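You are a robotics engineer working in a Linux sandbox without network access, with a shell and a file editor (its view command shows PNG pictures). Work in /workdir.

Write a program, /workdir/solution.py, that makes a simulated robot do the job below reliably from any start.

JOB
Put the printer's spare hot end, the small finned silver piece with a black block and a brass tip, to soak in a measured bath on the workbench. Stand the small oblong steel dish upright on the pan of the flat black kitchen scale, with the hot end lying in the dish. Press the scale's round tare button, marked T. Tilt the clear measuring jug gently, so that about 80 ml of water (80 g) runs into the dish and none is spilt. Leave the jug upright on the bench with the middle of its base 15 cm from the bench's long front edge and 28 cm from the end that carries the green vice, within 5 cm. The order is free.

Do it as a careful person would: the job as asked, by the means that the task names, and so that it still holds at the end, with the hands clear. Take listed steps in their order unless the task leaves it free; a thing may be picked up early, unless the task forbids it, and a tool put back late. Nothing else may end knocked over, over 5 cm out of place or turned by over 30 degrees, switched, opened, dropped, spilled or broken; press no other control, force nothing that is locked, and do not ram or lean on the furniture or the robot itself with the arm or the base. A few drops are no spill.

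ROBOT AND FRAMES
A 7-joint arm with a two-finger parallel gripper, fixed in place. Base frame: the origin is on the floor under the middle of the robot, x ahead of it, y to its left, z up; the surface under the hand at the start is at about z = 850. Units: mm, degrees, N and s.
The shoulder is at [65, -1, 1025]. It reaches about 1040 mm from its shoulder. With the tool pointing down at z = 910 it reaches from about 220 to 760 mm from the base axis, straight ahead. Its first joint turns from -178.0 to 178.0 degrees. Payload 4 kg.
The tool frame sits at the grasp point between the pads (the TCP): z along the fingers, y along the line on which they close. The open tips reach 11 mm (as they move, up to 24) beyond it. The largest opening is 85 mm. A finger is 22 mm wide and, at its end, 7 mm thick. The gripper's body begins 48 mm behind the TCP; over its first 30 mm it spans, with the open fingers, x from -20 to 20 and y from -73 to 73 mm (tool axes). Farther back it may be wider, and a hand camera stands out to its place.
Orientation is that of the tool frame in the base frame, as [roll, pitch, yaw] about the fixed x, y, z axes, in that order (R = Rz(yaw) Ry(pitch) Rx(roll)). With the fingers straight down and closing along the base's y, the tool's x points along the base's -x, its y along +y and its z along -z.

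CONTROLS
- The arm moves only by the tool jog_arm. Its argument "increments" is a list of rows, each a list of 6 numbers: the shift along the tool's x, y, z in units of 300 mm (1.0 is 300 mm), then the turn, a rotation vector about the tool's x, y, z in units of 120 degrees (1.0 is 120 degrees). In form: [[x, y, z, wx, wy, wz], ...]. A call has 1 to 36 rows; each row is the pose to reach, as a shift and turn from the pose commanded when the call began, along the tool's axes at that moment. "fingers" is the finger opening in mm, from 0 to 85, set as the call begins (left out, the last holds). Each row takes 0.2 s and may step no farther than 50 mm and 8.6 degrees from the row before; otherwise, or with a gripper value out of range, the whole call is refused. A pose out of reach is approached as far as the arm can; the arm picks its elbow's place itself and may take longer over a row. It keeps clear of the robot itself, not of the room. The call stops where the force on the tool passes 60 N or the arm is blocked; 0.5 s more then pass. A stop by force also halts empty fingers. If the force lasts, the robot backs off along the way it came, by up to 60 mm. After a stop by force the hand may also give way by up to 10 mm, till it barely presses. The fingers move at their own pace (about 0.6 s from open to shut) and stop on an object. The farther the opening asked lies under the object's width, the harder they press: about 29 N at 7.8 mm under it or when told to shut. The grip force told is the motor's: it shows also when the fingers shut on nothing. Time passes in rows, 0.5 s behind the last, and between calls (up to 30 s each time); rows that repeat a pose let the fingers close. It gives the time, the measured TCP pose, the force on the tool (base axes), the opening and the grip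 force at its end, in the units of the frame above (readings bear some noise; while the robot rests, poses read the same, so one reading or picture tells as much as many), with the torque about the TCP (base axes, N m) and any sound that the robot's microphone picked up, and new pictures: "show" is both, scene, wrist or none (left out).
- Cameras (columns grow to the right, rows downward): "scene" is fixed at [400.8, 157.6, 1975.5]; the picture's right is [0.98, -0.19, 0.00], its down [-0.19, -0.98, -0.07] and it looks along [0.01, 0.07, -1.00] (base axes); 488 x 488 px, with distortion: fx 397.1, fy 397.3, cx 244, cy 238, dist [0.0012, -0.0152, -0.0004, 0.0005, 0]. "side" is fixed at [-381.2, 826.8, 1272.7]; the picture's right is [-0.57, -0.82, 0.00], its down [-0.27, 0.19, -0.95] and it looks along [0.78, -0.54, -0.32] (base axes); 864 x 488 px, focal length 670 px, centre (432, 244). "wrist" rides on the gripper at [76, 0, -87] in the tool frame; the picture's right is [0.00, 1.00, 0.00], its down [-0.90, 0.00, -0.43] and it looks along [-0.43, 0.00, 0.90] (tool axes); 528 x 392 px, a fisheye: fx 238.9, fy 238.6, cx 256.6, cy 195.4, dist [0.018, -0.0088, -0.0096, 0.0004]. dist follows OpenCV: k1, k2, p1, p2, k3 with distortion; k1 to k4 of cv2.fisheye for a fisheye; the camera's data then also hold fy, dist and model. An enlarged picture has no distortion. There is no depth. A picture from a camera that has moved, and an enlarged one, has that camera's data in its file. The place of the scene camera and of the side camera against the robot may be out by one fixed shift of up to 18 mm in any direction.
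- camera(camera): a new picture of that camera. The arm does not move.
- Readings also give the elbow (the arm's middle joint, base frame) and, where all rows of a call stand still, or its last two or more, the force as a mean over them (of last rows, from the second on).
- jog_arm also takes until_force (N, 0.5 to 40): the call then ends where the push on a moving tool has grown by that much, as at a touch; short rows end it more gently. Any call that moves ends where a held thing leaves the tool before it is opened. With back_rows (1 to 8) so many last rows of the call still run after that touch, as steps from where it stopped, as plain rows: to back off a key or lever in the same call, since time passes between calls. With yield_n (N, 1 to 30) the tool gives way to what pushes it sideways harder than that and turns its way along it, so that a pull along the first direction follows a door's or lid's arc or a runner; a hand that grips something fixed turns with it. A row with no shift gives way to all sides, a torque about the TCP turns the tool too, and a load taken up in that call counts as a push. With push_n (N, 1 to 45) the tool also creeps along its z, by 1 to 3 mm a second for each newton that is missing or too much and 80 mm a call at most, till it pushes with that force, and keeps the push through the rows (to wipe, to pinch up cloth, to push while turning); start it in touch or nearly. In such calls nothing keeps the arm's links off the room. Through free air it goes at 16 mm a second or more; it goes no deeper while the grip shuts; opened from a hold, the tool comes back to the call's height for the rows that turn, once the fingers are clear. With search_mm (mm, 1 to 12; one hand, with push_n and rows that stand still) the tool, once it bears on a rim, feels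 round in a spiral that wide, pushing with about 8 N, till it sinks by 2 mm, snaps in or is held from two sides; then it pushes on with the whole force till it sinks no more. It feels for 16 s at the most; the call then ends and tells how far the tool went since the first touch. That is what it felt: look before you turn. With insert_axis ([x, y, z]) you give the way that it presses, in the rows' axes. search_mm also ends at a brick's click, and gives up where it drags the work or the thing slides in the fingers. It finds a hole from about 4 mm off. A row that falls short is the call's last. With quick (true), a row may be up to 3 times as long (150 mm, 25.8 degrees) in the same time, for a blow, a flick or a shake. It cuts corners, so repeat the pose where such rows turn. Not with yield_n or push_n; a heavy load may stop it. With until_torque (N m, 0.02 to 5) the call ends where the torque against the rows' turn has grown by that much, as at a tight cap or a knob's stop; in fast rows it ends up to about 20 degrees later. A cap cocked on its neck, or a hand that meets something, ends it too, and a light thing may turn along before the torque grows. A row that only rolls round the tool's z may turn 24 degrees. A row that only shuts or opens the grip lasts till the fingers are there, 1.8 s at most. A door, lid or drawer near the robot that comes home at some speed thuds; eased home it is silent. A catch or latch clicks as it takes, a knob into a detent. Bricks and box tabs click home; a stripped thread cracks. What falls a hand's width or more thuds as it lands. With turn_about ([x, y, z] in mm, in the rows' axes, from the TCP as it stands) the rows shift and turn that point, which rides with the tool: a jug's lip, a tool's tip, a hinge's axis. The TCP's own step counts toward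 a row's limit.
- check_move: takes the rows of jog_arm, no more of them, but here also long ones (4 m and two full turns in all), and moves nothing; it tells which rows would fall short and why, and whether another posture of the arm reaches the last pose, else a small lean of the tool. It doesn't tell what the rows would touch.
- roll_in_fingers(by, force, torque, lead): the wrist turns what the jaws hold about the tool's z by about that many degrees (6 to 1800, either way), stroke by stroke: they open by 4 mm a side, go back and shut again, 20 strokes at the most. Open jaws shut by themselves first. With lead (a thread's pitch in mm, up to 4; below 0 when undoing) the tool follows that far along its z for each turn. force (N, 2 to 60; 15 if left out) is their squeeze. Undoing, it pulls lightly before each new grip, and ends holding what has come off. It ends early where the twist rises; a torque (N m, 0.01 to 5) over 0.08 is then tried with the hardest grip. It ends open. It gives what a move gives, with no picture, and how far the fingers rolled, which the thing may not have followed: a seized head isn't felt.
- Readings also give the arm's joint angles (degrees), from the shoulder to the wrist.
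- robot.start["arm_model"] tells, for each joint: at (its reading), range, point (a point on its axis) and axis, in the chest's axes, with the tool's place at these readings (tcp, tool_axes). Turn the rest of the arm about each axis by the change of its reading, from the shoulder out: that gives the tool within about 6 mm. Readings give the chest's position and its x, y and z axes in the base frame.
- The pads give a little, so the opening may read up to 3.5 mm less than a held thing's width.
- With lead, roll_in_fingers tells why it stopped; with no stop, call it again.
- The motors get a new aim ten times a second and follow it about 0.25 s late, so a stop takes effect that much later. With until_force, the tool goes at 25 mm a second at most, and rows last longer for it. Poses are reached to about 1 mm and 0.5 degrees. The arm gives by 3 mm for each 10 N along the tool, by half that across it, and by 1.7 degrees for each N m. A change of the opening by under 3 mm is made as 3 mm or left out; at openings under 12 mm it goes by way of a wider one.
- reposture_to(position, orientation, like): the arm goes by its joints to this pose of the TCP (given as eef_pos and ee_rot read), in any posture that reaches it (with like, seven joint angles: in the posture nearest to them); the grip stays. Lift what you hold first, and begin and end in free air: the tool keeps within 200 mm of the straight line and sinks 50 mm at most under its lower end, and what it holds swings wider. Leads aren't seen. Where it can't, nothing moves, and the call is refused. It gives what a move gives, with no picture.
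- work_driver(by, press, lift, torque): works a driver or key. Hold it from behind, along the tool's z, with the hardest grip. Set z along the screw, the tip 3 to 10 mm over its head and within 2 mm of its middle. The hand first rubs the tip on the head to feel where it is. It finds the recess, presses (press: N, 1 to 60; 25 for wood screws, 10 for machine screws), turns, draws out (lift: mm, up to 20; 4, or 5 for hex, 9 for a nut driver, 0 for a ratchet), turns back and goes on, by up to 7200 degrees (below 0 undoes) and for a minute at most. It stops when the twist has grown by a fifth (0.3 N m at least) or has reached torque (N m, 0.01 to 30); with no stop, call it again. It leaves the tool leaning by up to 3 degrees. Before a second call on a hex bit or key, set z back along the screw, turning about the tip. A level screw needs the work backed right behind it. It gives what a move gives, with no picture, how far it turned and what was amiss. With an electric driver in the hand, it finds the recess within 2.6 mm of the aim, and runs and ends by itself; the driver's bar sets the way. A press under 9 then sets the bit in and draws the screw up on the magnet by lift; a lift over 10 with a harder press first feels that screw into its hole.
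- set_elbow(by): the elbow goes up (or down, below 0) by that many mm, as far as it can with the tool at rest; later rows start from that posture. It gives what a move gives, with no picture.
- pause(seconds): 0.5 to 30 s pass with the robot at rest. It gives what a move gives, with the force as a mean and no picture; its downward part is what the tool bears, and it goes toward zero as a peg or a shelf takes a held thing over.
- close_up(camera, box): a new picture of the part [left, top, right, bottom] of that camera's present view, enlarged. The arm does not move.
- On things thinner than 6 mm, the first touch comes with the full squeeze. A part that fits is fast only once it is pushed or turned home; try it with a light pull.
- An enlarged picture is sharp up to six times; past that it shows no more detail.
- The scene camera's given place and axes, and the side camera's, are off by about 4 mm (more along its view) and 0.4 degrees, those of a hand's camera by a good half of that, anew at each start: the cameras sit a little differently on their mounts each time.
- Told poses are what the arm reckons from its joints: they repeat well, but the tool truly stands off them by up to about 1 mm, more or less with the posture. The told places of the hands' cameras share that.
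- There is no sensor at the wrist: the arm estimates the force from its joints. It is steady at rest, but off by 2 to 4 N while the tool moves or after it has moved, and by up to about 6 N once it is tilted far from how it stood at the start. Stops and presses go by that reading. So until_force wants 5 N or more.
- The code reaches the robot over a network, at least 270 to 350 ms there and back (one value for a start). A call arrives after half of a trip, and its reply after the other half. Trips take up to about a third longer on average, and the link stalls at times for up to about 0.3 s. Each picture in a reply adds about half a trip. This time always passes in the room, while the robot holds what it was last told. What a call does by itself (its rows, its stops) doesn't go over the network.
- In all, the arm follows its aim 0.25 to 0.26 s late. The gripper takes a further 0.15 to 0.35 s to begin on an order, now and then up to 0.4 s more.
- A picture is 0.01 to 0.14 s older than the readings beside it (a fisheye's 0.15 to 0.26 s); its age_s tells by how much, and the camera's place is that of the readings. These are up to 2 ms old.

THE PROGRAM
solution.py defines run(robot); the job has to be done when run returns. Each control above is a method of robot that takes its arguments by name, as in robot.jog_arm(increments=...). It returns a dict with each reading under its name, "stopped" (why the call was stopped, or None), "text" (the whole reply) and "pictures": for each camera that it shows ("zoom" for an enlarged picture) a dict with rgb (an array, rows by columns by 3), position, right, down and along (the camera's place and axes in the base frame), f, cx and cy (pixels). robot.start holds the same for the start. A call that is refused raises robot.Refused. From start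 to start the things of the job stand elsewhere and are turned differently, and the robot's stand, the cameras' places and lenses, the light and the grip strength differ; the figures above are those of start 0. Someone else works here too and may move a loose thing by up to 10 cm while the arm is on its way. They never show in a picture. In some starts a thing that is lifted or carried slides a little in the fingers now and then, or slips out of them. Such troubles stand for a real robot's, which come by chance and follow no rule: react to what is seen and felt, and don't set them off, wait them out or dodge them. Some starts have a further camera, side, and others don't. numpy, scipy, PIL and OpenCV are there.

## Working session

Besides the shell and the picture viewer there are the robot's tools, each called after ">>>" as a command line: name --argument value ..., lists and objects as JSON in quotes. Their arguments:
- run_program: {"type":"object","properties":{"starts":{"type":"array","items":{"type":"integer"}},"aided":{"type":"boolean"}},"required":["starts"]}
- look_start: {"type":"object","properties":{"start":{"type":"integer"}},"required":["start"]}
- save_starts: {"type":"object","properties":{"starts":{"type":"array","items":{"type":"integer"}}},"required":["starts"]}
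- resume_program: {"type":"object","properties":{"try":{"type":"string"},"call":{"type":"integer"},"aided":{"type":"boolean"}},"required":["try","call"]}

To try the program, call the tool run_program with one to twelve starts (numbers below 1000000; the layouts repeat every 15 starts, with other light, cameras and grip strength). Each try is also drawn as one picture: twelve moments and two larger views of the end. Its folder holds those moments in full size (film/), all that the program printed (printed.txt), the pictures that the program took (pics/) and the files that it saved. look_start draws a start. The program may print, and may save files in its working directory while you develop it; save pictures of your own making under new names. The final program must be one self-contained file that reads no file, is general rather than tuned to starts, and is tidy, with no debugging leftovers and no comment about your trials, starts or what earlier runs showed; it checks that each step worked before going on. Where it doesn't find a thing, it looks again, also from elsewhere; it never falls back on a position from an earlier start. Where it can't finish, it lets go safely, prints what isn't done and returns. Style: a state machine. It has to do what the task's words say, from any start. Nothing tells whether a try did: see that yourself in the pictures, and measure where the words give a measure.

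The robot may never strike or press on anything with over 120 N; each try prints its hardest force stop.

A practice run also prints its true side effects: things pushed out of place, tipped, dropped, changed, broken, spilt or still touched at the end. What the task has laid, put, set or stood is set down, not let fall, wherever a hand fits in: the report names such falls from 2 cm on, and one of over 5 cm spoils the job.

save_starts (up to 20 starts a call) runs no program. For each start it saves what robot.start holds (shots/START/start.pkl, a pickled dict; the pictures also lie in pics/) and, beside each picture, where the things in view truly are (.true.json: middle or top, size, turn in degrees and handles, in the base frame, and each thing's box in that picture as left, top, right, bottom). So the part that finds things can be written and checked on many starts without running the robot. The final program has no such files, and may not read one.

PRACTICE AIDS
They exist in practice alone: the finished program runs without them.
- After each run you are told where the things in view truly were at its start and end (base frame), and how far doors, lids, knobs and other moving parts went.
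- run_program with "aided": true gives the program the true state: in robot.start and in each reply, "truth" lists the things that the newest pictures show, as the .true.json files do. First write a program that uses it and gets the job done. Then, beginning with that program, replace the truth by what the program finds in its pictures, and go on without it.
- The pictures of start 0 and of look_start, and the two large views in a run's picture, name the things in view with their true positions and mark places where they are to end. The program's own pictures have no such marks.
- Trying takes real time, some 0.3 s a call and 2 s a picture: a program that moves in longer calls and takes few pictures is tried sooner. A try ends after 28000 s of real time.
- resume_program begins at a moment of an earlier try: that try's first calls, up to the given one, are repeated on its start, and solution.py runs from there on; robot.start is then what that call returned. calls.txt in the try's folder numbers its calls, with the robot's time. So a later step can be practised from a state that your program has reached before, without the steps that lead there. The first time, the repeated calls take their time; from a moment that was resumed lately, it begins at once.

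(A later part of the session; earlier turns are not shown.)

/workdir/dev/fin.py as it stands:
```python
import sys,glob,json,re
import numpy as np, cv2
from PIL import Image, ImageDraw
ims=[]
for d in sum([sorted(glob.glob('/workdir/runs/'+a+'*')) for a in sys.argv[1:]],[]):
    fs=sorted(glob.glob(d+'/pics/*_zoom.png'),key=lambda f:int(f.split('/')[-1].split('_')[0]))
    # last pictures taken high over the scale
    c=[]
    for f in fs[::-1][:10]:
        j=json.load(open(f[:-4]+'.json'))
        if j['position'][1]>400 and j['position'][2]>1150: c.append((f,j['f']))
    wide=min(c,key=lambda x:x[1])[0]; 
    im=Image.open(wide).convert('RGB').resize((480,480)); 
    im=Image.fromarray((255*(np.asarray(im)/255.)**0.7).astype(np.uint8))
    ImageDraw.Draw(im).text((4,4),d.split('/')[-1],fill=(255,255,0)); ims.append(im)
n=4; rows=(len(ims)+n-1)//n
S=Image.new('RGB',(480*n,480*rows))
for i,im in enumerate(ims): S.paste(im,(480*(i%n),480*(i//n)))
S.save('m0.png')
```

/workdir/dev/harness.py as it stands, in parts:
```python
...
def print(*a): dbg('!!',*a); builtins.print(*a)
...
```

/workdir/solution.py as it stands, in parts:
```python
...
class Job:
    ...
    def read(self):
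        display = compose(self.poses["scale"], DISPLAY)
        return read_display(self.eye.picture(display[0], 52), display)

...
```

View /workdir/dev/m0.png

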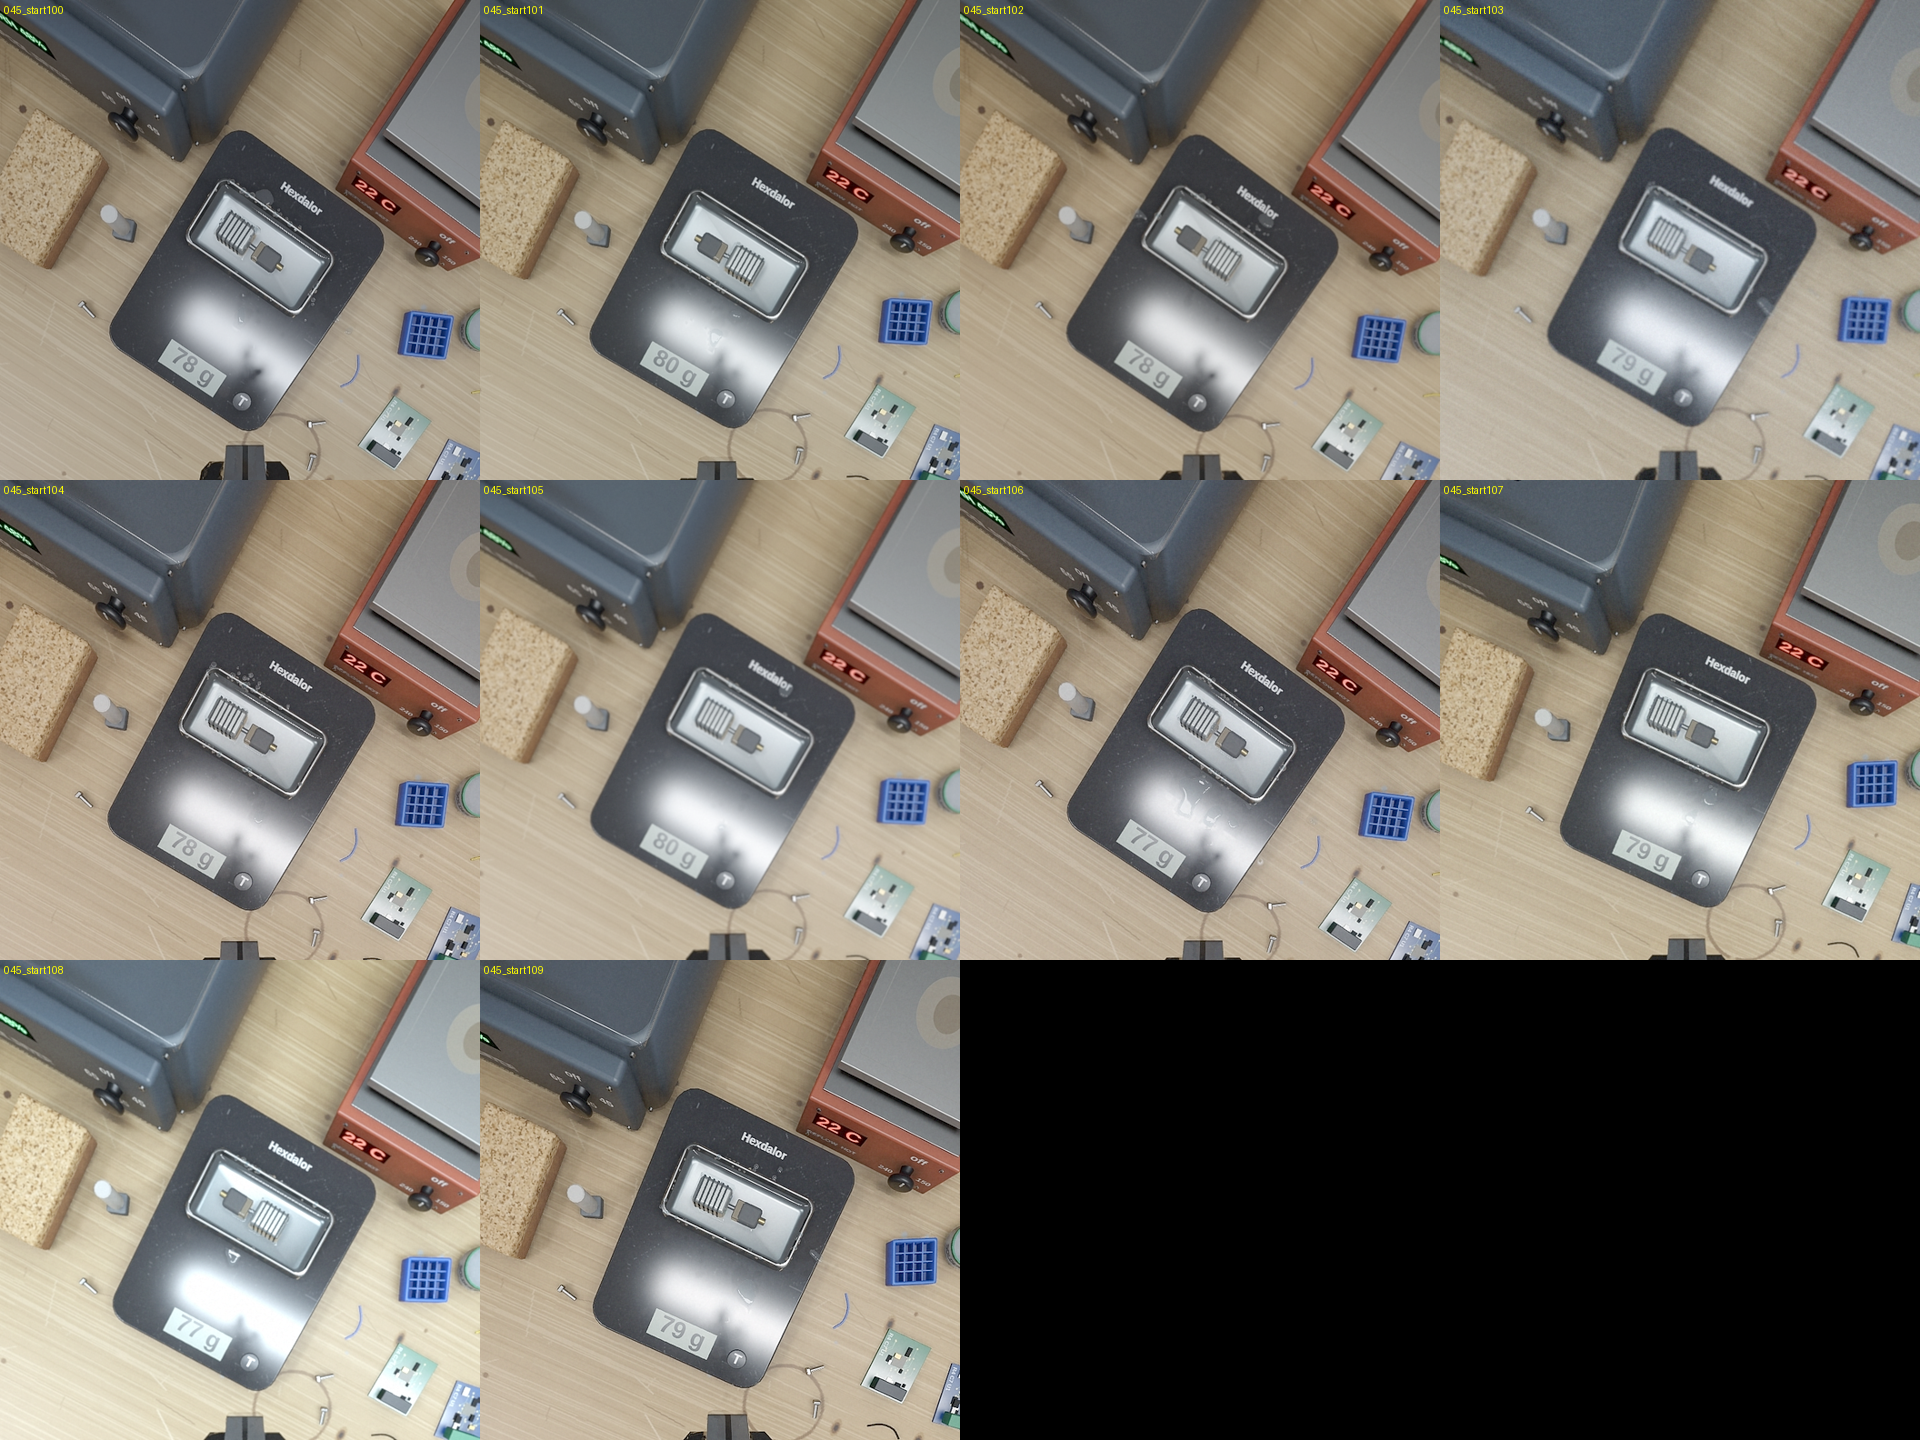

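>>> run_program --starts '[110,111,112,113,114,215,216,217,218,219,320,321]' --aided false

```text
start 110: the program ran to its end; ended at 588 s after 310 calls; force stops 0; side effects: none; picture: runs/046_start110/film.png
truly, at the start (base frame, mm): spare hot end middle [501.0, 273.0, 861.0], turned -60.0 degrees; steel dish middle [587.0, 340.0, 864.0], turned -139.0 degrees; kitchen scale tare button middle [171.0, 564.0, 869.0], slid to -0.0 (shut 0.0, open 2.0); measuring jug middle [650.0, 226.0, 922.0], turned -45.0 degrees; workbench top [368.0, 382.0, 850.0], turned -135.0 degrees; kitchen scale pan top [206.0, 677.0, 868.0], turned -45.0 degrees; green circuit board middle [311.0, 502.0, 858.0], turned -135.0 degrees; blue circuit board middle [364.0, 449.0, 858.0], turned -125.0 degrees; nail brush middle [417.0, 332.0, 867.0], turned -53.0 degrees; half printed block middle [350.0, 591.0, 858.0], turned -108.0 degrees; cordless soldering iron middle [509.0, 594.0, 1029.0], turned -135.0 degrees; green battery cell middle [479.0, 397.0, 859.0], turned -130.0 degrees; solder wire dispenser middle [458.0, 454.0, 858.0], turned -132.0 degrees; solder paste tin middle [404.0, 586.0, 858.0], turned -45.0 degrees; soldering dial middle [485.0, 533.0, 886.0], turned to 0.0 degrees (shut 0.0, open 220.0); kitchen scale middle [193.0, 664.0, 859.0], turned -45.0 degrees
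truly, at the end (base frame, mm): spare hot end middle [210.0, 688.0, 883.0], turned 134.0 degrees; steel dish middle [215.0, 683.0, 882.0], turned -45.0 degrees; kitchen scale tare button middle [171.0, 564.0, 869.0], slid to -0.0 (shut 0.0, open 2.0); measuring jug middle [585.0, -45.0, 922.0], turned -51.0 degrees; workbench top [368.0, 382.0, 850.0], turned -135.0 degrees; kitchen scale pan top [206.0, 677.0, 868.0], turned -45.0 degrees; printed gear middle [636.0, 106.0, 854.0], turned -135.0 degrees; sponge middle [745.0, 7.0, 866.0]; felt applicator middle [728.0, 92.0, 872.0], turned -125.0 degrees; small bolt middle [550.0, 187.0, 854.0], turned 65.0 degrees; bed glue tin middle [788.0, 173.0, 860.0], turned -135.0 degrees
truly, parts that move: kitchen scale tare button slides from 0 (shut) to 2 (open) mm: -0 at the start, -0 to 1.5 on the way, -0 at the end; soldering dial turns from 0 (shut) to 220 (open) degrees: 0 at the start, 0 to 0 on the way, 0 at the end; dryer dial turns from 0 (shut) to 270 (open) degrees: 0 at the start, 0 to 0 on the way, 0 at the end; hot plate dial turns from 0 (shut) to 220 (open) degrees: 0 at the start, 0 to 0 on the way, 0 at the end; bath dial turns from 0 (shut) to 120 (open) degrees: 0 at the start, 0 to 0 on the way, 0 at the end; sprung charger contact slides from 0 (shut) to 5 (open) mm: -0 at the start, -0 to -0 on the way, -0 at the end; vice jaw slides from 0 (shut) to 80 (open) mm: -0 at the start, -0 to -0 on the way, -0 at the end
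set dish: the hand did not get where it was sent (stopped in row 15: the held thing left the tool; the commanded pose is now the measured one)
lay hot end: the hand did not get where it was sent (stopped in row 19: the held thing left the tool; the commanded pose is now the measured one)
bring jug: the jug has slid too far in the fingers
The job is done.

start 111: the program ran to its end; ended at 546 s after 299 calls; force stops 0; side effects: none; picture: runs/046_start111/film.png
truly, at the start (base frame, mm): spare hot end middle [597.0, 267.0, 861.0], turned -105.0 degrees; steel dish middle [452.0, 233.0, 864.0], turned 146.0 degrees; kitchen scale tare button middle [242.0, 564.0, 869.0], slid to -0.0 (shut 0.0, open 2.0); measuring jug middle [721.0, 226.0, 922.0], turned -45.0 degrees; workbench top [438.0, 382.0, 850.0], turned -135.0 degrees; kitchen scale pan top [276.0, 677.0, 868.0], turned -45.0 degrees; small bolt middle [297.0, 490.0, 854.0], turned -115.0 degrees; small bolt middle [308.0, 527.0, 854.0], turned -5.0 degrees; green circuit board middle [382.0, 502.0, 858.0], turned -135.0 degrees; blue circuit board middle [435.0, 449.0, 858.0], turned -125.0 degrees; blue wire end middle [350.0, 570.0, 851.0], turned -120.0 degrees; nail brush middle [488.0, 332.0, 867.0], turned -53.0 degrees; kitchen scale middle [264.0, 664.0, 859.0], turned -45.0 degrees; small bolt middle [116.0, 676.0, 854.0], turned -60.0 degrees; half printed block middle [421.0, 591.0, 858.0], turned -108.0 degrees
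truly, at the end (base frame, mm): spare hot end middle [278.0, 692.0, 883.0], turned -45.0 degrees; steel dish middle [282.0, 687.0, 882.0], turned 135.0 degrees; kitchen scale tare button middle [242.0, 564.0, 869.0], slid to -0.0 (shut 0.0, open 2.0); measuring jug middle [655.0, -36.0, 922.0], turned -42.0 degrees; workbench top [438.0, 382.0, 850.0], turned -135.0 degrees; kitchen scale pan top [276.0, 677.0, 868.0], turned -45.0 degrees; printed gear middle [707.0, 106.0, 854.0], turned -135.0 degrees; small bolt middle [620.0, 187.0, 854.0], turned 65.0 degrees; sponge middle [816.0, 7.0, 866.0]; felt applicator middle [799.0, 92.0, 872.0], turned -125.0 degrees
truly, parts that move: kitchen scale tare button slides from 0 (shut) to 2 (open) mm: -0 at the start, -0 to 1.5 on the way, -0 at the end; dryer dial turns from 0 (shut) to 270 (open) degrees: 0 at the start, 0 to 0 on the way, 0 at the end; bath dial turns from 0 (shut) to 120 (open) degrees: 0 at the start, 0 to 0 on the way, 0 at the end; hot plate dial turns from 0 (shut) to 220 (open) degrees: 0 at the start, 0 to 0 on the way, 0 at the end; soldering dial turns from 0 (shut) to 220 (open) degrees: 0 at the start, 0 to 0 on the way, 0 at the end; sprung charger contact slides from 0 (shut) to 5 (open) mm: -0 at the start, -0 to -0 on the way, -0 at the end; vice jaw slides from 0 (shut) to 80 (open) mm: -0 at the start, -0 to -0 on the way, -0 at the end
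set jug: the jug has slid too far in the fingers
set jug: the jug has slid too far in the fingers
The job is done.

start 112: the program ran to its end; ended at 646 s after 332 calls; force stops 0; side effects: none; picture: runs/046_start112/film.png
truly, at the start (base frame, mm): spare hot end middle [527.0, 267.0, 861.0], turned -105.0 degrees; steel dish middle [433.0, 166.0, 864.0], turned 114.0 degrees; kitchen scale tare button middle [171.0, 564.0, 869.0], slid to -0.0 (shut 0.0, open 2.0); measuring jug middle [650.0, 226.0, 922.0], turned -45.0 degrees; workbench top [368.0, 382.0, 850.0], turned -135.0 degrees; kitchen scale pan top [206.0, 677.0, 868.0], turned -45.0 degrees; small bolt middle [550.0, 187.0, 854.0], turned 65.0 degrees; nail brush middle [417.0, 332.0, 867.0], turned -53.0 degrees; printed gear middle [636.0, 106.0, 854.0], turned -135.0 degrees
truly, at the end (base frame, mm): spare hot end middle [205.0, 688.0, 883.0], turned -47.0 degrees; steel dish middle [211.0, 682.0, 882.0], turned 136.0 degrees; kitchen scale tare button middle [171.0, 564.0, 869.0], slid to -0.0 (shut 0.0, open 2.0); measuring jug middle [580.0, -41.0, 922.0], turned -49.0 degrees; workbench top [368.0, 382.0, 850.0], turned -135.0 degrees; kitchen scale pan top [206.0, 677.0, 868.0], turned -45.0 degrees; printed gear middle [636.0, 106.0, 854.0], turned -135.0 degrees; sponge middle [745.0, 7.0, 866.0]; felt applicator middle [728.0, 92.0, 872.0], turned -125.0 degrees; small bolt middle [556.0, 192.0, 854.0], turned 72.0 degrees; bed glue tin middle [788.0, 173.0, 860.0], turned -135.0 degrees
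truly, parts that move: kitchen scale tare button slides from 0 (shut) to 2 (open) mm: -0 at the start, -0 to 1.5 on the way, -0 at the end; bath dial turns from 0 (shut) to 120 (open) degrees: 0 at the start, 0 to 0 on the way, 0 at the end; dryer dial turns from 0 (shut) to 270 (open) degrees: 0 at the start, 0 to 0 on the way, 0 at the end; hot plate dial turns from 0 (shut) to 220 (open) degrees: 0 at the start, 0 to 0 on the way, 0 at the end; soldering dial turns from 0 (shut) to 220 (open) degrees: 0 at the start, 0 to 0 on the way, 0 at the end; sprung charger contact slides from 0 (shut) to 5 (open) mm: -0 at the start, -0 to -0 on the way, -0 at the end; vice jaw slides from 0 (shut) to 80 (open) mm: -0 at the start, -0 to -0 on the way, -0 at the end
fetch dish: the fingers met something on their way down to the dish
set dish: the hand did not get where it was sent (stopped in row 15: the held thing left the tool; the commanded pose is now the measured one)
lay hot end: the hand did not get where it was sent (stopped in row 1: the held thing left the tool; the commanded pose is now the measured one)
lay hot end: the hand did not get where it was sent (stopped in row 11: the held thing left the tool; the commanded pose is now the measured one)
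lay hot end: the hand did not get where it was sent (stopped in row 9: the held thing left the tool; the commanded pose is now the measured one)
bring jug: the jug has slid too far in the fingers
The job is done.

start 113: the program ran to its end; ended at 469 s after 245 calls; force stops 0; side effects: none; picture: runs/046_start113/film.png
truly, at the start (base frame, mm): spare hot end middle [599.0, 203.0, 861.0], turned 35.0 degrees; steel dish middle [513.0, 106.0, 864.0], turned -128.0 degrees; kitchen scale tare button middle [242.0, 494.0, 869.0], slid to -0.0 (shut 0.0, open 2.0); measuring jug middle [721.0, 156.0, 922.0], turned -45.0 degrees; workbench top [438.0, 311.0, 850.0], turned -135.0 degrees; kitchen scale pan top [276.0, 606.0, 868.0], turned -45.0 degrees; nail brush middle [488.0, 262.0, 867.0], turned -53.0 degrees; small bolt middle [620.0, 116.0, 854.0], turned 65.0 degrees; purple battery cell middle [584.0, 291.0, 859.0], turned -142.0 degrees; green battery cell middle [549.0, 327.0, 859.0], turned -130.0 degrees; printed gear middle [707.0, 35.0, 854.0], turned -135.0 degrees; blue circuit board middle [435.0, 378.0, 858.0], turned -125.0 degrees; black wire end middle [353.0, 375.0, 851.0], turned -35.0 degrees; solder wire dispenser middle [529.0, 383.0, 858.0], turned -132.0 degrees; green circuit board middle [382.0, 431.0, 858.0], turned -135.0 degrees; felt applicator middle [799.0, 21.0, 872.0], turned -125.0 degrees
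truly, at the end (base frame, mm): spare hot end middle [277.0, 614.0, 883.0], turned 135.0 degrees; steel dish middle [281.0, 611.0, 882.0], turned -46.0 degrees; kitchen scale tare button middle [242.0, 494.0, 869.0], slid to -0.0 (shut 0.0, open 2.0); measuring jug middle [649.0, -99.0, 922.0], turned -45.0 degrees; workbench top [438.0, 311.0, 850.0], turned -135.0 degrees; kitchen scale pan top [276.0, 606.0, 868.0], turned -45.0 degrees; printed gear middle [707.0, 35.0, 854.0], turned -135.0 degrees; small bolt middle [620.0, 116.0, 854.0], turned 65.0 degrees; felt applicator middle [799.0, 21.0, 872.0], turned -125.0 degrees; sponge middle [816.0, -63.0, 866.0]; nail brush middle [488.0, 262.0, 867.0], turned -53.0 degrees
truly, parts that move: kitchen scale tare button slides from 0 (shut) to 2 (open) mm: -0 at the start, -0 to 1.6 on the way, -0 at the end; bath dial turns from 0 (shut) to 120 (open) degrees: 0 at the start, 0 to 0 on the way, 0 at the end; soldering dial turns from 0 (shut) to 220 (open) degrees: 0 at the start, 0 to 0 on the way, 0 at the end; hot plate dial turns from 0 (shut) to 220 (open) degrees: 0 at the start, 0 to 0 on the way, 0 at the end; dryer dial turns from 0 (shut) to 270 (open) degrees: 0 at the start, 0 to 0 on the way, 0 at the end; dryer lid turns from 0 (shut) to 100 (open) degrees: -0 at the start, -0 to -0 on the way, -0 at the end; vice jaw slides from 0 (shut) to 80 (open) mm: -0 at the start, -0 to -0 on the way, -0 at the end
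lay hot end: the hand did not get where it was sent (stopped in row 20: the held thing left the tool; the commanded pose is now the measured one)
The job is done.

start 114: the program ran to its end; ended at 435 s after 230 calls; force stops 0; side effects: none; picture: runs/046_start114/film.png
truly, at the start (base frame, mm): spare hot end middle [597.0, 197.0, 861.0], turned -105.0 degrees; steel dish middle [468.0, 134.0, 864.0], turned 122.0 degrees; kitchen scale tare button middle [242.0, 494.0, 869.0], slid to -0.0 (shut 0.0, open 2.0); measuring jug middle [721.0, 156.0, 922.0], turned -45.0 degrees; workbench top [438.0, 311.0, 850.0], turned -135.0 degrees; kitchen scale pan top [276.0, 606.0, 868.0], turned -45.0 degrees
truly, at the end (base frame, mm): spare hot end middle [274.0, 617.0, 883.0], turned -47.0 degrees; steel dish middle [280.0, 612.0, 882.0], turned -44.0 degrees; kitchen scale tare button middle [242.0, 494.0, 869.0], slid to -0.0 (shut 0.0, open 2.0); measuring jug middle [650.0, -101.0, 922.0], turned -44.0 degrees; workbench top [438.0, 311.0, 850.0], turned -135.0 degrees; kitchen scale pan top [276.0, 606.0, 868.0], turned -45.0 degrees; printed gear middle [707.0, 35.0, 854.0], turned -135.0 degrees; small bolt middle [620.0, 116.0, 854.0], turned 65.0 degrees; felt applicator middle [799.0, 21.0, 872.0], turned -125.0 degrees; sponge middle [816.0, -63.0, 866.0]; nail brush middle [488.0, 262.0, 867.0], turned -53.0 degrees
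truly, parts that move: kitchen scale tare button slides from 0 (shut) to 2 (open) mm: -0 at the start, -0 to 1.5 on the way, -0 at the end; bath dial turns from 0 (shut) to 120 (open) degrees: 0 at the start, 0 to 0 on the way, 0 at the end; soldering dial turns from 0 (shut) to 220 (open) degrees: 0 at the start, 0 to 0 on the way, 0 at the end; hot plate dial turns from 0 (shut) to 220 (open) degrees: 0 at the start, 0 to 0 on the way, 0 at the end; dryer dial turns from 0 (shut) to 270 (open) degrees: 0 at the start, 0 to 0 on the way, 0 at the end; sprung charger contact slides from 0 (shut) to 5 (open) mm: -0 at the start, -0 to -0 on the way, -0 at the end; dryer lid turns from 0 (shut) to 100 (open) degrees: -0 at the start, -0 to -0 on the way, -0 at the end; vice jaw slides from 0 (shut) to 80 (open) mm: -0 at the start, -0 to -0 on the way, -0 at the end
The job is done.

start 215: the program ran to its end; ended at 431 s after 243 calls; force stops 0; side effects: none; picture: runs/046_start215/film.png
truly, at the start (base frame, mm): spare hot end middle [501.0, 273.0, 861.0], turned -60.0 degrees; steel dish middle [587.0, 340.0, 864.0], turned -139.0 degrees; kitchen scale tare button middle [171.0, 564.0, 869.0], slid to -0.0 (shut 0.0, open 2.0); measuring jug middle [650.0, 226.0, 922.0], turned -45.0 degrees; workbench top [368.0, 382.0, 850.0], turned -135.0 degrees; kitchen scale pan top [206.0, 677.0, 868.0], turned -45.0 degrees; printed gear middle [636.0, 106.0, 854.0], turned -135.0 degrees; nail brush middle [417.0, 332.0, 867.0], turned -53.0 degrees
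truly, at the end (base frame, mm): spare hot end middle [213.0, 691.0, 883.0], turned -46.0 degrees; steel dish middle [218.0, 685.0, 882.0], turned -45.0 degrees; kitchen scale tare button middle [171.0, 564.0, 869.0], slid to -0.0 (shut 0.0, open 2.0); measuring jug middle [589.0, -39.0, 922.0], turned -42.0 degrees; workbench top [368.0, 382.0, 850.0], turned -135.0 degrees; kitchen scale pan top [206.0, 677.0, 868.0], turned -45.0 degrees; printed gear middle [636.0, 106.0, 854.0], turned -135.0 degrees; sponge middle [745.0, 7.0, 866.0]; small bolt middle [550.0, 187.0, 854.0], turned 65.0 degrees; felt applicator middle [728.0, 92.0, 872.0], turned -125.0 degrees; bed glue tin middle [788.0, 173.0, 860.0], turned -135.0 degrees
truly, parts that move: kitchen scale tare button slides from 0 (shut) to 2 (open) mm: -0 at the start, -0 to 1.4 on the way, -0 at the end; bath dial turns from 0 (shut) to 120 (open) degrees: 0 at the start, 0 to 0 on the way, 0 at the end; dryer dial turns from 0 (shut) to 270 (open) degrees: 0 at the start, 0 to 0 on the way, 0 at the end; hot plate dial turns from 0 (shut) to 220 (open) degrees: 0 at the start, 0 to 0 on the way, 0 at the end; soldering dial turns from 0 (shut) to 220 (open) degrees: 0 at the start, 0 to 0 on the way, 0 at the end; sprung charger contact slides from 0 (shut) to 5 (open) mm: -0 at the start, -0 to -0 on the way, -0 at the end; vice jaw slides from 0 (shut) to 80 (open) mm: -0 at the start, -0 to -0 on the way, -0 at the end
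The job is done.

start 216: the program ran to its end; ended at 625 s after 372 calls; force stops 0; side effects: none; picture: runs/046_start216/film.png
truly, at the start (base frame, mm): spare hot end middle [597.0, 267.0, 861.0], turned -105.0 degrees; steel dish middle [452.0, 233.0, 864.0], turned 146.0 degrees; kitchen scale tare button middle [242.0, 564.0, 869.0], slid to -0.0 (shut 0.0, open 2.0); measuring jug middle [721.0, 226.0, 922.0], turned -45.0 degrees; workbench top [438.0, 382.0, 850.0], turned -135.0 degrees; kitchen scale pan top [276.0, 677.0, 868.0], turned -45.0 degrees; nail brush middle [488.0, 332.0, 867.0], turned -53.0 degrees; blue circuit board middle [435.0, 449.0, 858.0], turned -125.0 degrees; green circuit board middle [382.0, 502.0, 858.0], turned -135.0 degrees
truly, at the end (base frame, mm): spare hot end middle [282.0, 687.0, 883.0], turned -44.0 degrees; steel dish middle [286.0, 682.0, 882.0], turned 134.0 degrees; kitchen scale tare button middle [242.0, 564.0, 869.0], slid to -0.0 (shut 0.0, open 2.0); measuring jug middle [653.0, -35.0, 922.0], turned -47.0 degrees; workbench top [438.0, 382.0, 850.0], turned -135.0 degrees; kitchen scale pan top [276.0, 677.0, 868.0], turned -45.0 degrees; printed gear middle [707.0, 106.0, 854.0], turned -135.0 degrees; small bolt middle [620.0, 187.0, 854.0], turned 65.0 degrees; sponge middle [816.0, 7.0, 866.0]; felt applicator middle [799.0, 92.0, 872.0], turned -125.0 degrees
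truly, parts that move: kitchen scale tare button slides from 0 (shut) to 2 (open) mm: -0 at the start, -0 to 1.5 on the way, -0 at the end; dryer dial turns from 0 (shut) to 270 (open) degrees: 0 at the start, 0 to 0 on the way, 0 at the end; bath dial turns from 0 (shut) to 120 (open) degrees: 0 at the start, 0 to 0 on the way, 0 at the end; hot plate dial turns from 0 (shut) to 220 (open) degrees: 0 at the start, 0 to 0 on the way, 0 at the end; soldering dial turns from 0 (shut) to 220 (open) degrees: 0 at the start, 0 to 0 on the way, 0 at the end; sprung charger contact slides from 0 (shut) to 5 (open) mm: -0 at the start, -0 to -0 on the way, -0 at the end; vice jaw slides from 0 (shut) to 80 (open) mm: -0 at the start, -0 to -0 on the way, -0 at the end
bring jug: the jug has slid too far in the fingers
pour: the jug has slid too far in the fingers
The job is done.

start 217: the program ran to its end; ended at 431 s after 243 calls; force stops 0; side effects: none; picture: runs/046_start217/film.png
truly, at the start (base frame, mm): spare hot end middle [527.0, 267.0, 861.0], turned -105.0 degrees; steel dish middle [433.0, 166.0, 864.0], turned 114.0 degrees; kitchen scale tare button middle [171.0, 564.0, 869.0], slid to -0.0 (shut 0.0, open 2.0); measuring jug middle [650.0, 226.0, 922.0], turned -45.0 degrees; workbench top [368.0, 382.0, 850.0], turned -135.0 degrees; kitchen scale pan top [206.0, 677.0, 868.0], turned -45.0 degrees; nail brush middle [417.0, 332.0, 867.0], turned -53.0 degrees; blue circuit board middle [364.0, 449.0, 858.0], turned -125.0 degrees; green circuit board middle [311.0, 502.0, 858.0], turned -135.0 degrees; green battery cell middle [479.0, 397.0, 859.0], turned -130.0 degrees; purple battery cell middle [514.0, 362.0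, 859.0], turned -142.0 degrees; solder wire dispenser middle [458.0, 454.0, 858.0], turned -132.0 degrees; cordless soldering iron middle [509.0, 594.0, 1029.0], turned -135.0 degrees; small bolt middle [550.0, 187.0, 854.0], turned 65.0 degrees; soldering dial middle [485.0, 533.0, 886.0], turned to 0.0 degrees (shut 0.0, open 220.0); half printed block middle [350.0, 591.0, 858.0], turned -108.0 degrees
truly, at the end (base frame, mm): spare hot end middle [205.0, 688.0, 883.0], turned -46.0 degrees; steel dish middle [210.0, 684.0, 882.0], turned 135.0 degrees; kitchen scale tare button middle [171.0, 564.0, 869.0], slid to -0.0 (shut 0.0, open 2.0); measuring jug middle [583.0, -27.0, 922.0], turned -39.0 degrees; workbench top [368.0, 382.0, 850.0], turned -135.0 degrees; kitchen scale pan top [206.0, 677.0, 868.0], turned -45.0 degrees; printed gear middle [636.0, 106.0, 854.0], turned -135.0 degrees; small bolt middle [550.0, 187.0, 854.0], turned 65.0 degrees; sponge middle [745.0, 7.0, 866.0]; felt applicator middle [728.0, 92.0, 872.0], turned -125.0 degrees; bed glue tin middle [788.0, 173.0, 860.0], turned -135.0 degrees
truly, parts that move: kitchen scale tare button slides from 0 (shut) to 2 (open) mm: -0 at the start, -0 to 1.5 on the way, -0 at the end; soldering dial turns from 0 (shut) to 220 (open) degrees: 0 at the start, 0 to 0 on the way, 0 at the end; dryer dial turns from 0 (shut) to 270 (open) degrees: 0 at the start, 0 to 0 on the way, 0 at the end; hot plate dial turns from 0 (shut) to 220 (open) degrees: 0 at the start, 0 to 0 on the way, 0 at the end; bath dial turns from 0 (shut) to 120 (open) degrees: 0 at the start, 0 to 0 on the way, 0 at the end; sprung charger contact slides from 0 (shut) to 5 (open) mm: -0 at the start, -0 to -0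 on the way, -0 at the end; dryer lid turns from 0 (shut) to 100 (open) degrees: -0 at the start, -0 to -0 on the way, -0 at the end
The job is done.

start 218: the program ran to its end; ended at 511 s after 264 calls; force stops 0; side effects: none; picture: runs/046_start218/film.png
truly, at the start (base frame, mm): spare hot end middle [599.0, 203.0, 861.0], turned 35.0 degrees; steel dish middle [513.0, 106.0, 864.0], turned -128.0 degrees; kitchen scale tare button middle [242.0, 494.0, 869.0], slid to -0.0 (shut 0.0, open 2.0); measuring jug middle [721.0, 156.0, 922.0], turned -45.0 degrees; workbench top [438.0, 311.0, 850.0], turned -135.0 degrees; kitchen scale pan top [276.0, 606.0, 868.0], turned -45.0 degrees; small bolt middle [297.0, 419.0, 854.0], turned -115.0 degrees; green circuit board middle [382.0, 431.0, 858.0], turned -135.0 degrees; blue circuit board middle [435.0, 378.0, 858.0], turned -125.0 degrees; nail brush middle [488.0, 262.0, 867.0], turned -53.0 degrees; half printed block middle [421.0, 520.0, 858.0], turned -108.0 degrees; green battery cell middle [549.0, 327.0, 859.0], turned -130.0 degrees; cordless soldering iron middle [580.0, 524.0, 1029.0], turned -135.0 degrees; kitchen scale middle [264.0, 593.0, 859.0], turned -45.0 degrees; solder wire dispenser middle [529.0, 383.0, 858.0], turned -132.0 degrees; solder paste tin middle [475.0, 515.0, 858.0], turned -45.0 degrees
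truly, at the end (base frame, mm): spare hot end middle [275.0, 617.0, 883.0], turned 135.0 degrees; steel dish middle [279.0, 614.0, 882.0], turned -45.0 degrees; kitchen scale tare button middle [242.0, 494.0, 869.0], slid to -0.0 (shut 0.0, open 2.0); measuring jug middle [651.0, -101.0, 922.0], turned -45.0 degrees; workbench top [438.0, 311.0, 850.0], turned -135.0 degrees; kitchen scale pan top [276.0, 606.0, 868.0], turned -45.0 degrees; printed gear middle [707.0, 35.0, 854.0], turned -135.0 degrees; small bolt middle [618.0, 119.0, 854.0], turned 65.0 degrees; felt applicator middle [799.0, 21.0, 872.0], turned -125.0 degrees; sponge middle [816.0, -63.0, 866.0]; nail brush middle [488.0, 262.0, 867.0], turned -53.0 degrees
truly, parts that move: kitchen scale tare button slides from 0 (shut) to 2 (open) mm: -0 at the start, -0 to 1.5 on the way, -0 at the end; dryer dial turns from 0 (shut) to 270 (open) degrees: 0 at the start, 0 to 0 on the way, 0 at the end; hot plate dial turns from 0 (shut) to 220 (open) degrees: 0 at the start, 0 to 0 on the way, 0 at the end; soldering dial turns from 0 (shut) to 220 (open) degrees: 0 at the start, 0 to 0 on the way, 0 at the end; bath dial turns from 0 (shut) to 120 (open) degrees: 0 at the start, 0 to 0 on the way, 0 at the end; dryer lid turns from 0 (shut) to 100 (open) degrees: -0 at the start, -0 to -0 on the way, -0 at the end; vice jaw slides from 0 (shut) to 80 (open) mm: -0 at the start, -0 to -0 on the way, -0 at the end
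bring jug: the jug has slid too far in the fingers
bring jug: the jug has slid too far in the fingers
The job is done.

start 219: the program ran to its end; ended at 442 s after 222 calls; force stops 0; side effects: none; picture: runs/046_start219/film.png
truly, at the start (base frame, mm): spare hot end middle [597.0, 197.0, 861.0], turned -105.0 degrees; steel dish middle [468.0, 134.0, 864.0], turned 122.0 degrees; kitchen scale tare button middle [242.0, 494.0, 869.0], slid to -0.0 (shut 0.0, open 2.0); measuring jug middle [721.0, 156.0, 922.0], turned -45.0 degrees; workbench top [438.0, 311.0, 850.0], turned -135.0 degrees; kitchen scale pan top [276.0, 606.0, 868.0], turned -45.0 degrees; nail brush middle [488.0, 262.0, 867.0], turned -53.0 degrees; green battery cell middle [549.0, 327.0, 859.0], turned -130.0 degrees; purple battery cell middle [584.0, 291.0, 859.0], turned -142.0 degrees; blue circuit board middle [435.0, 378.0, 858.0], turned -125.0 degrees; small bolt middle [620.0, 116.0, 854.0], turned 65.0 degrees; cordless soldering iron middle [580.0, 524.0, 1029.0], turned -135.0 degrees; solder wire dispenser middle [529.0, 383.0, 858.0], turned -132.0 degrees; green circuit board middle [382.0, 431.0, 858.0], turned -135.0 degrees; small bolt middle [297.0, 419.0, 854.0], turned -115.0 degrees; soldering dial middle [556.0, 462.0, 886.0], turned to 0.0 degrees (shut 0.0, open 220.0)
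truly, at the end (base frame, mm): spare hot end middle [276.0, 619.0, 883.0], turned -44.0 degrees; steel dish middle [283.0, 615.0, 882.0], turned -45.0 degrees; kitchen scale tare button middle [242.0, 494.0, 869.0], slid to -0.0 (shut 0.0, open 2.0); measuring jug middle [651.0, -92.0, 922.0], turned -44.0 degrees; workbench top [438.0, 311.0, 850.0], turned -135.0 degrees; kitchen scale pan top [276.0, 606.0, 868.0], turned -45.0 degrees; printed gear middle [707.0, 35.0, 854.0], turned -135.0 degrees; small bolt middle [620.0, 116.0, 854.0], turned 65.0 degrees; felt applicator middle [799.0, 21.0, 872.0], turned -125.0 degrees; sponge middle [816.0, -63.0, 866.0]; nail brush middle [488.0, 262.0, 867.0], turned -53.0 degrees; bed glue tin middle [859.0, 103.0, 860.0], turned -135.0 degrees
truly, parts that move: kitchen scale tare button slides from 0 (shut) to 2 (open) mm: -0 at the start, -0 to 1.5 on the way, -0 at the end; soldering dial turns from 0 (shut) to 220 (open) degrees: 0 at the start, 0 to 0 on the way, 0 at the end; bath dial turns from 0 (shut) to 120 (open) degrees: 0 at the start, 0 to 0 on the way, 0 at the end; hot plate dial turns from 0 (shut) to 220 (open) degrees: 0 at the start, 0 to 0 on the way, 0 at the end; dryer dial turns from 0 (shut) to 270 (open) degrees: 0 at the start, 0 to 0 on the way, 0 at the end; dryer lid turns from 0 (shut) to 100 (open) degrees: -0 at the start, -0 to -0 on the way, -0 at the end; sprung charger contact slides from 0 (shut) to 5 (open) mm: -0 at the start, -0 to -0 on the way, -0 at the end; vice jaw slides from 0 (shut) to 80 (open) mm: -0 at the start, -0 to -0 on the way, -0 at the end
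The job is done.

start 320: the program ran to its end; ended at 619 s after 318 calls; force stops 0; side effects: none; picture: runs/046_start320/film.png
truly, at the start (base frame, mm): spare hot end middle [501.0, 273.0, 861.0], turned -60.0 degrees; steel dish middle [587.0, 339.0, 864.0], turned -139.0 degrees; kitchen scale tare button middle [171.0, 564.0, 869.0], slid to -0.0 (shut 0.0, open 2.0); measuring jug middle [651.0, 226.0, 922.0], turned -45.0 degrees; workbench top [368.0, 382.0, 850.0], turned -135.0 degrees; kitchen scale pan top [206.0, 677.0, 868.0], turned -45.0 degrees; printed gear middle [636.0, 106.0, 854.0], turned -135.0 degrees; nail brush middle [417.0, 332.0, 867.0], turned -53.0 degrees; felt applicator middle [728.0, 92.0, 872.0], turned -125.0 degrees; sponge middle [745.0, 7.0, 866.0]
truly, at the end (base frame, mm): spare hot end middle [203.0, 689.0, 883.0], turned 135.0 degrees; steel dish middle [208.0, 685.0, 882.0], turned -46.0 degrees; kitchen scale tare button middle [171.0, 564.0, 869.0], slid to -0.0 (shut 0.0, open 2.0); measuring jug middle [581.0, -31.0, 922.0], turned -44.0 degrees; workbench top [368.0, 382.0, 850.0], turned -135.0 degrees; kitchen scale pan top [206.0, 677.0, 868.0], turned -45.0 degrees; printed gear middle [636.0, 106.0, 854.0], turned -135.0 degrees; sponge middle [745.0, 7.0, 866.0]; small bolt middle [550.0, 187.0, 854.0], turned 65.0 degrees; felt applicator middle [728.0, 92.0, 872.0], turned -125.0 degrees; bed glue tin middle [788.0, 173.0, 860.0], turned -135.0 degrees
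truly, parts that move: kitchen scale tare button slides from 0 (shut) to 2 (open) mm: -0 at the start, -0 to 1.5 on the way, -0 at the end; bath dial turns from 0 (shut) to 120 (open) degrees: 0 at the start, 0 to 0 on the way, 0 at the end; dryer dial turns from 0 (shut) to 270 (open) degrees: 0 at the start, 0 to 0 on the way, 0 at the end; hot plate dial turns from 0 (shut) to 220 (open) degrees: 0 at the start, 0 to 0 on the way, 0 at the end; soldering dial turns from 0 (shut) to 220 (open) degrees: 0 at the start, 0 to 0 on the way, 0 at the end; sprung charger contact slides from 0 (shut) to 5 (open) mm: -0 at the start, -0 to -0 on the way, -0 at the end; vice jaw slides from 0 (shut) to 80 (open) mm: -0 at the start, -0 to -0 on the way, -0 at the end
set dish: the hand did not get where it was sent (stopped in row 16: the held thing left the tool; the commanded pose is now the measured one)
set dish: the hand did not get where it was sent (stopped in row 1: the held thing left the tool; the commanded pose is now the measured one)
fetch hot end: the hand did not get where it was sent (stopped in row 5: the held thing left the tool; the commanded pose is now the measured one)
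lay hot end: the hand did not get where it was sent (stopped in row 4: the held thing left the tool; the commanded pose is now the measured one)
The job is done.

start 321: the program ran to its end; ended at 444 s after 239 calls; force stops 0; side effects: none; picture: runs/046_start321/film.png
truly, at the start (base frame, mm): spare hot end middle [597.0, 267.0, 861.0], turned -105.0 degrees; steel dish middle [452.0, 233.0, 864.0], turned 146.0 degrees; kitchen scale tare button middle [242.0, 564.0, 869.0], slid to -0.0 (shut 0.0, open 2.0); measuring jug middle [721.0, 226.0, 922.0], turned -45.0 degrees; workbench top [438.0, 382.0, 850.0], turned -135.0 degrees; kitchen scale pan top [276.0, 677.0, 868.0], turned -45.0 degrees; nail brush middle [488.0, 332.0, 867.0], turned -53.0 degrees; small bolt middle [620.0, 187.0, 854.0], turned 65.0 degrees; purple battery cell middle [584.0, 362.0, 859.0], turned -142.0 degrees
truly, at the end (base frame, mm): spare hot end middle [280.0, 683.0, 883.0], turned -45.0 degrees; steel dish middle [285.0, 679.0, 882.0], turned 135.0 degrees; kitchen scale tare button middle [242.0, 564.0, 869.0], slid to -0.0 (shut 0.0, open 2.0); measuring jug middle [651.0, -27.0, 922.0], turned -43.0 degrees; workbench top [438.0, 382.0, 850.0], turned -135.0 degrees; kitchen scale pan top [276.0, 677.0, 868.0], turned -45.0 degrees; printed gear middle [707.0, 106.0, 854.0], turned -135.0 degrees; small bolt middle [620.0, 187.0, 854.0], turned 65.0 degrees; sponge middle [816.0, 7.0, 866.0]; felt applicator middle [799.0, 92.0, 872.0], turned -125.0 degrees
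truly, parts that move: kitchen scale tare button slides from 0 (shut) to 2 (open) mm: -0 at the start, -0 to 1.5 on the way, -0 at the end; soldering dial turns from 0 (shut) to 220 (open) degrees: 0 at the start, 0 to 0 on the way, 0 at the end; dryer dial turns from 0 (shut) to 270 (open) degrees: 0 at the start, 0 to 0 on the way, 0 at the end; bath dial turns from 0 (shut) to 120 (open) degrees: 0 at the start, 0 to 0 on the way, 0 at the end; hot plate dial turns from 0 (shut) to 220 (open) degrees: 0 at the start, 0 to 0 on the way, 0 at the end; sprung charger contact slides from 0 (shut) to 5 (open) mm: -0 at the start, -0 to -0 on the way, -0 at the end; vice jaw slides from 0 (shut) to 80 (open) mm: -0 at the start, -0 to -0 on the way, -0 at the end
The job is done.
```

```bash
cd /workdir/dev; python3 fin.py 046
python3 - <<'EOF'
import numpy as np
rows={110:((368,382),(585,-45),-51),111:((438,382),(655,-36),-42),112:((368,382),(580,-41),-49),113:((438,311),(649,-99),-45),114:((438,311),(650,-101),-44),215:((368,382),(589,-39),-42),216:((438,382),(653,-35),-47),217:((368,382),(583,-27),-39),218:((438,311),(651,-101),-45),219:((438,311),(651,-92),-44),320:((368,382),(581,-31),-44),321:((438,382),(651,-27),-43)}
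u=np.array([.7071,-.7071]);v=np.array([.7071,.7071])
for k,(b,j,a) in rows.items():
    g=np.array(b)+430*u-140*v; base=np.array(j)-13.5*np.array([np.cos(np.radians(a)),np.sin(np.radians(a))])
    print(k, round(float(np.linalg.norm(base-g)),1))
EOF
cd /workdir/runs; for d in 045* 046*; do echo $d $(grep -c "left the tool" $d/printed.txt) $(grep -c "slid too far" $d/printed.txt) $(grep -c "met something" $d/printed.txt); done; cmp /workdir/solution.py 046_start321/solution.py && echo same
python3 - <<'EOF'
import ast,re
src=open('/workdir/solution.py').read(); t=ast.parse(src)
names=set()
for n in ast.walk(t):
    if isinstance(n,(ast.FunctionDef,ast.ClassDef)): names.add(n.name)
for n in t.body:
    if isinstance(n,ast.Assign):
        for m in ast.walk(n):
            if isinstance(m,ast.Name) and isinstance(m.ctx,ast.Store): names.add(m.id)
    if isinstance(n,(ast.Import,ast.ImportFrom)):
        for a in n.names: names.add(a.asname or a.name)
print('unused:',[x for x in names if len(re.findall(r'\b'+x+r'\b',src))<2])
print('io:',re.findall(r'open\(|truth|pickle|imwrite|\.save|np\.load',src))
EOF
```

```text
110 13.9
111 6.2
112 10.0
113 4.4
114 2.8
215 10.7
216 4.1
217 2.6
218 1.7
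219 9.6
320 1.9
321 3.8
045_start100 0 0 0
045_start101 0 0 0
045_start102 0 0 0
045_start103 0 0 0
045_start104 0 1 0
045_start105 1 0 0
045_start106 0 0 0
045_start107 0 0 0
045_start108 2 0 0
045_start109 0 0 0
046_start110 2 1 0
046_start111 0 2 0
046_start112 4 1 1
046_start113 1 0 0
046_start114 0 0 0
046_start215 0 0 0
046_start216 0 2 0
046_start217 0 0 0
046_start218 0 2 0
046_start219 0 0 0
046_start320 4 0 0
046_start321 0 0 0
same
unused: []
io: []
```

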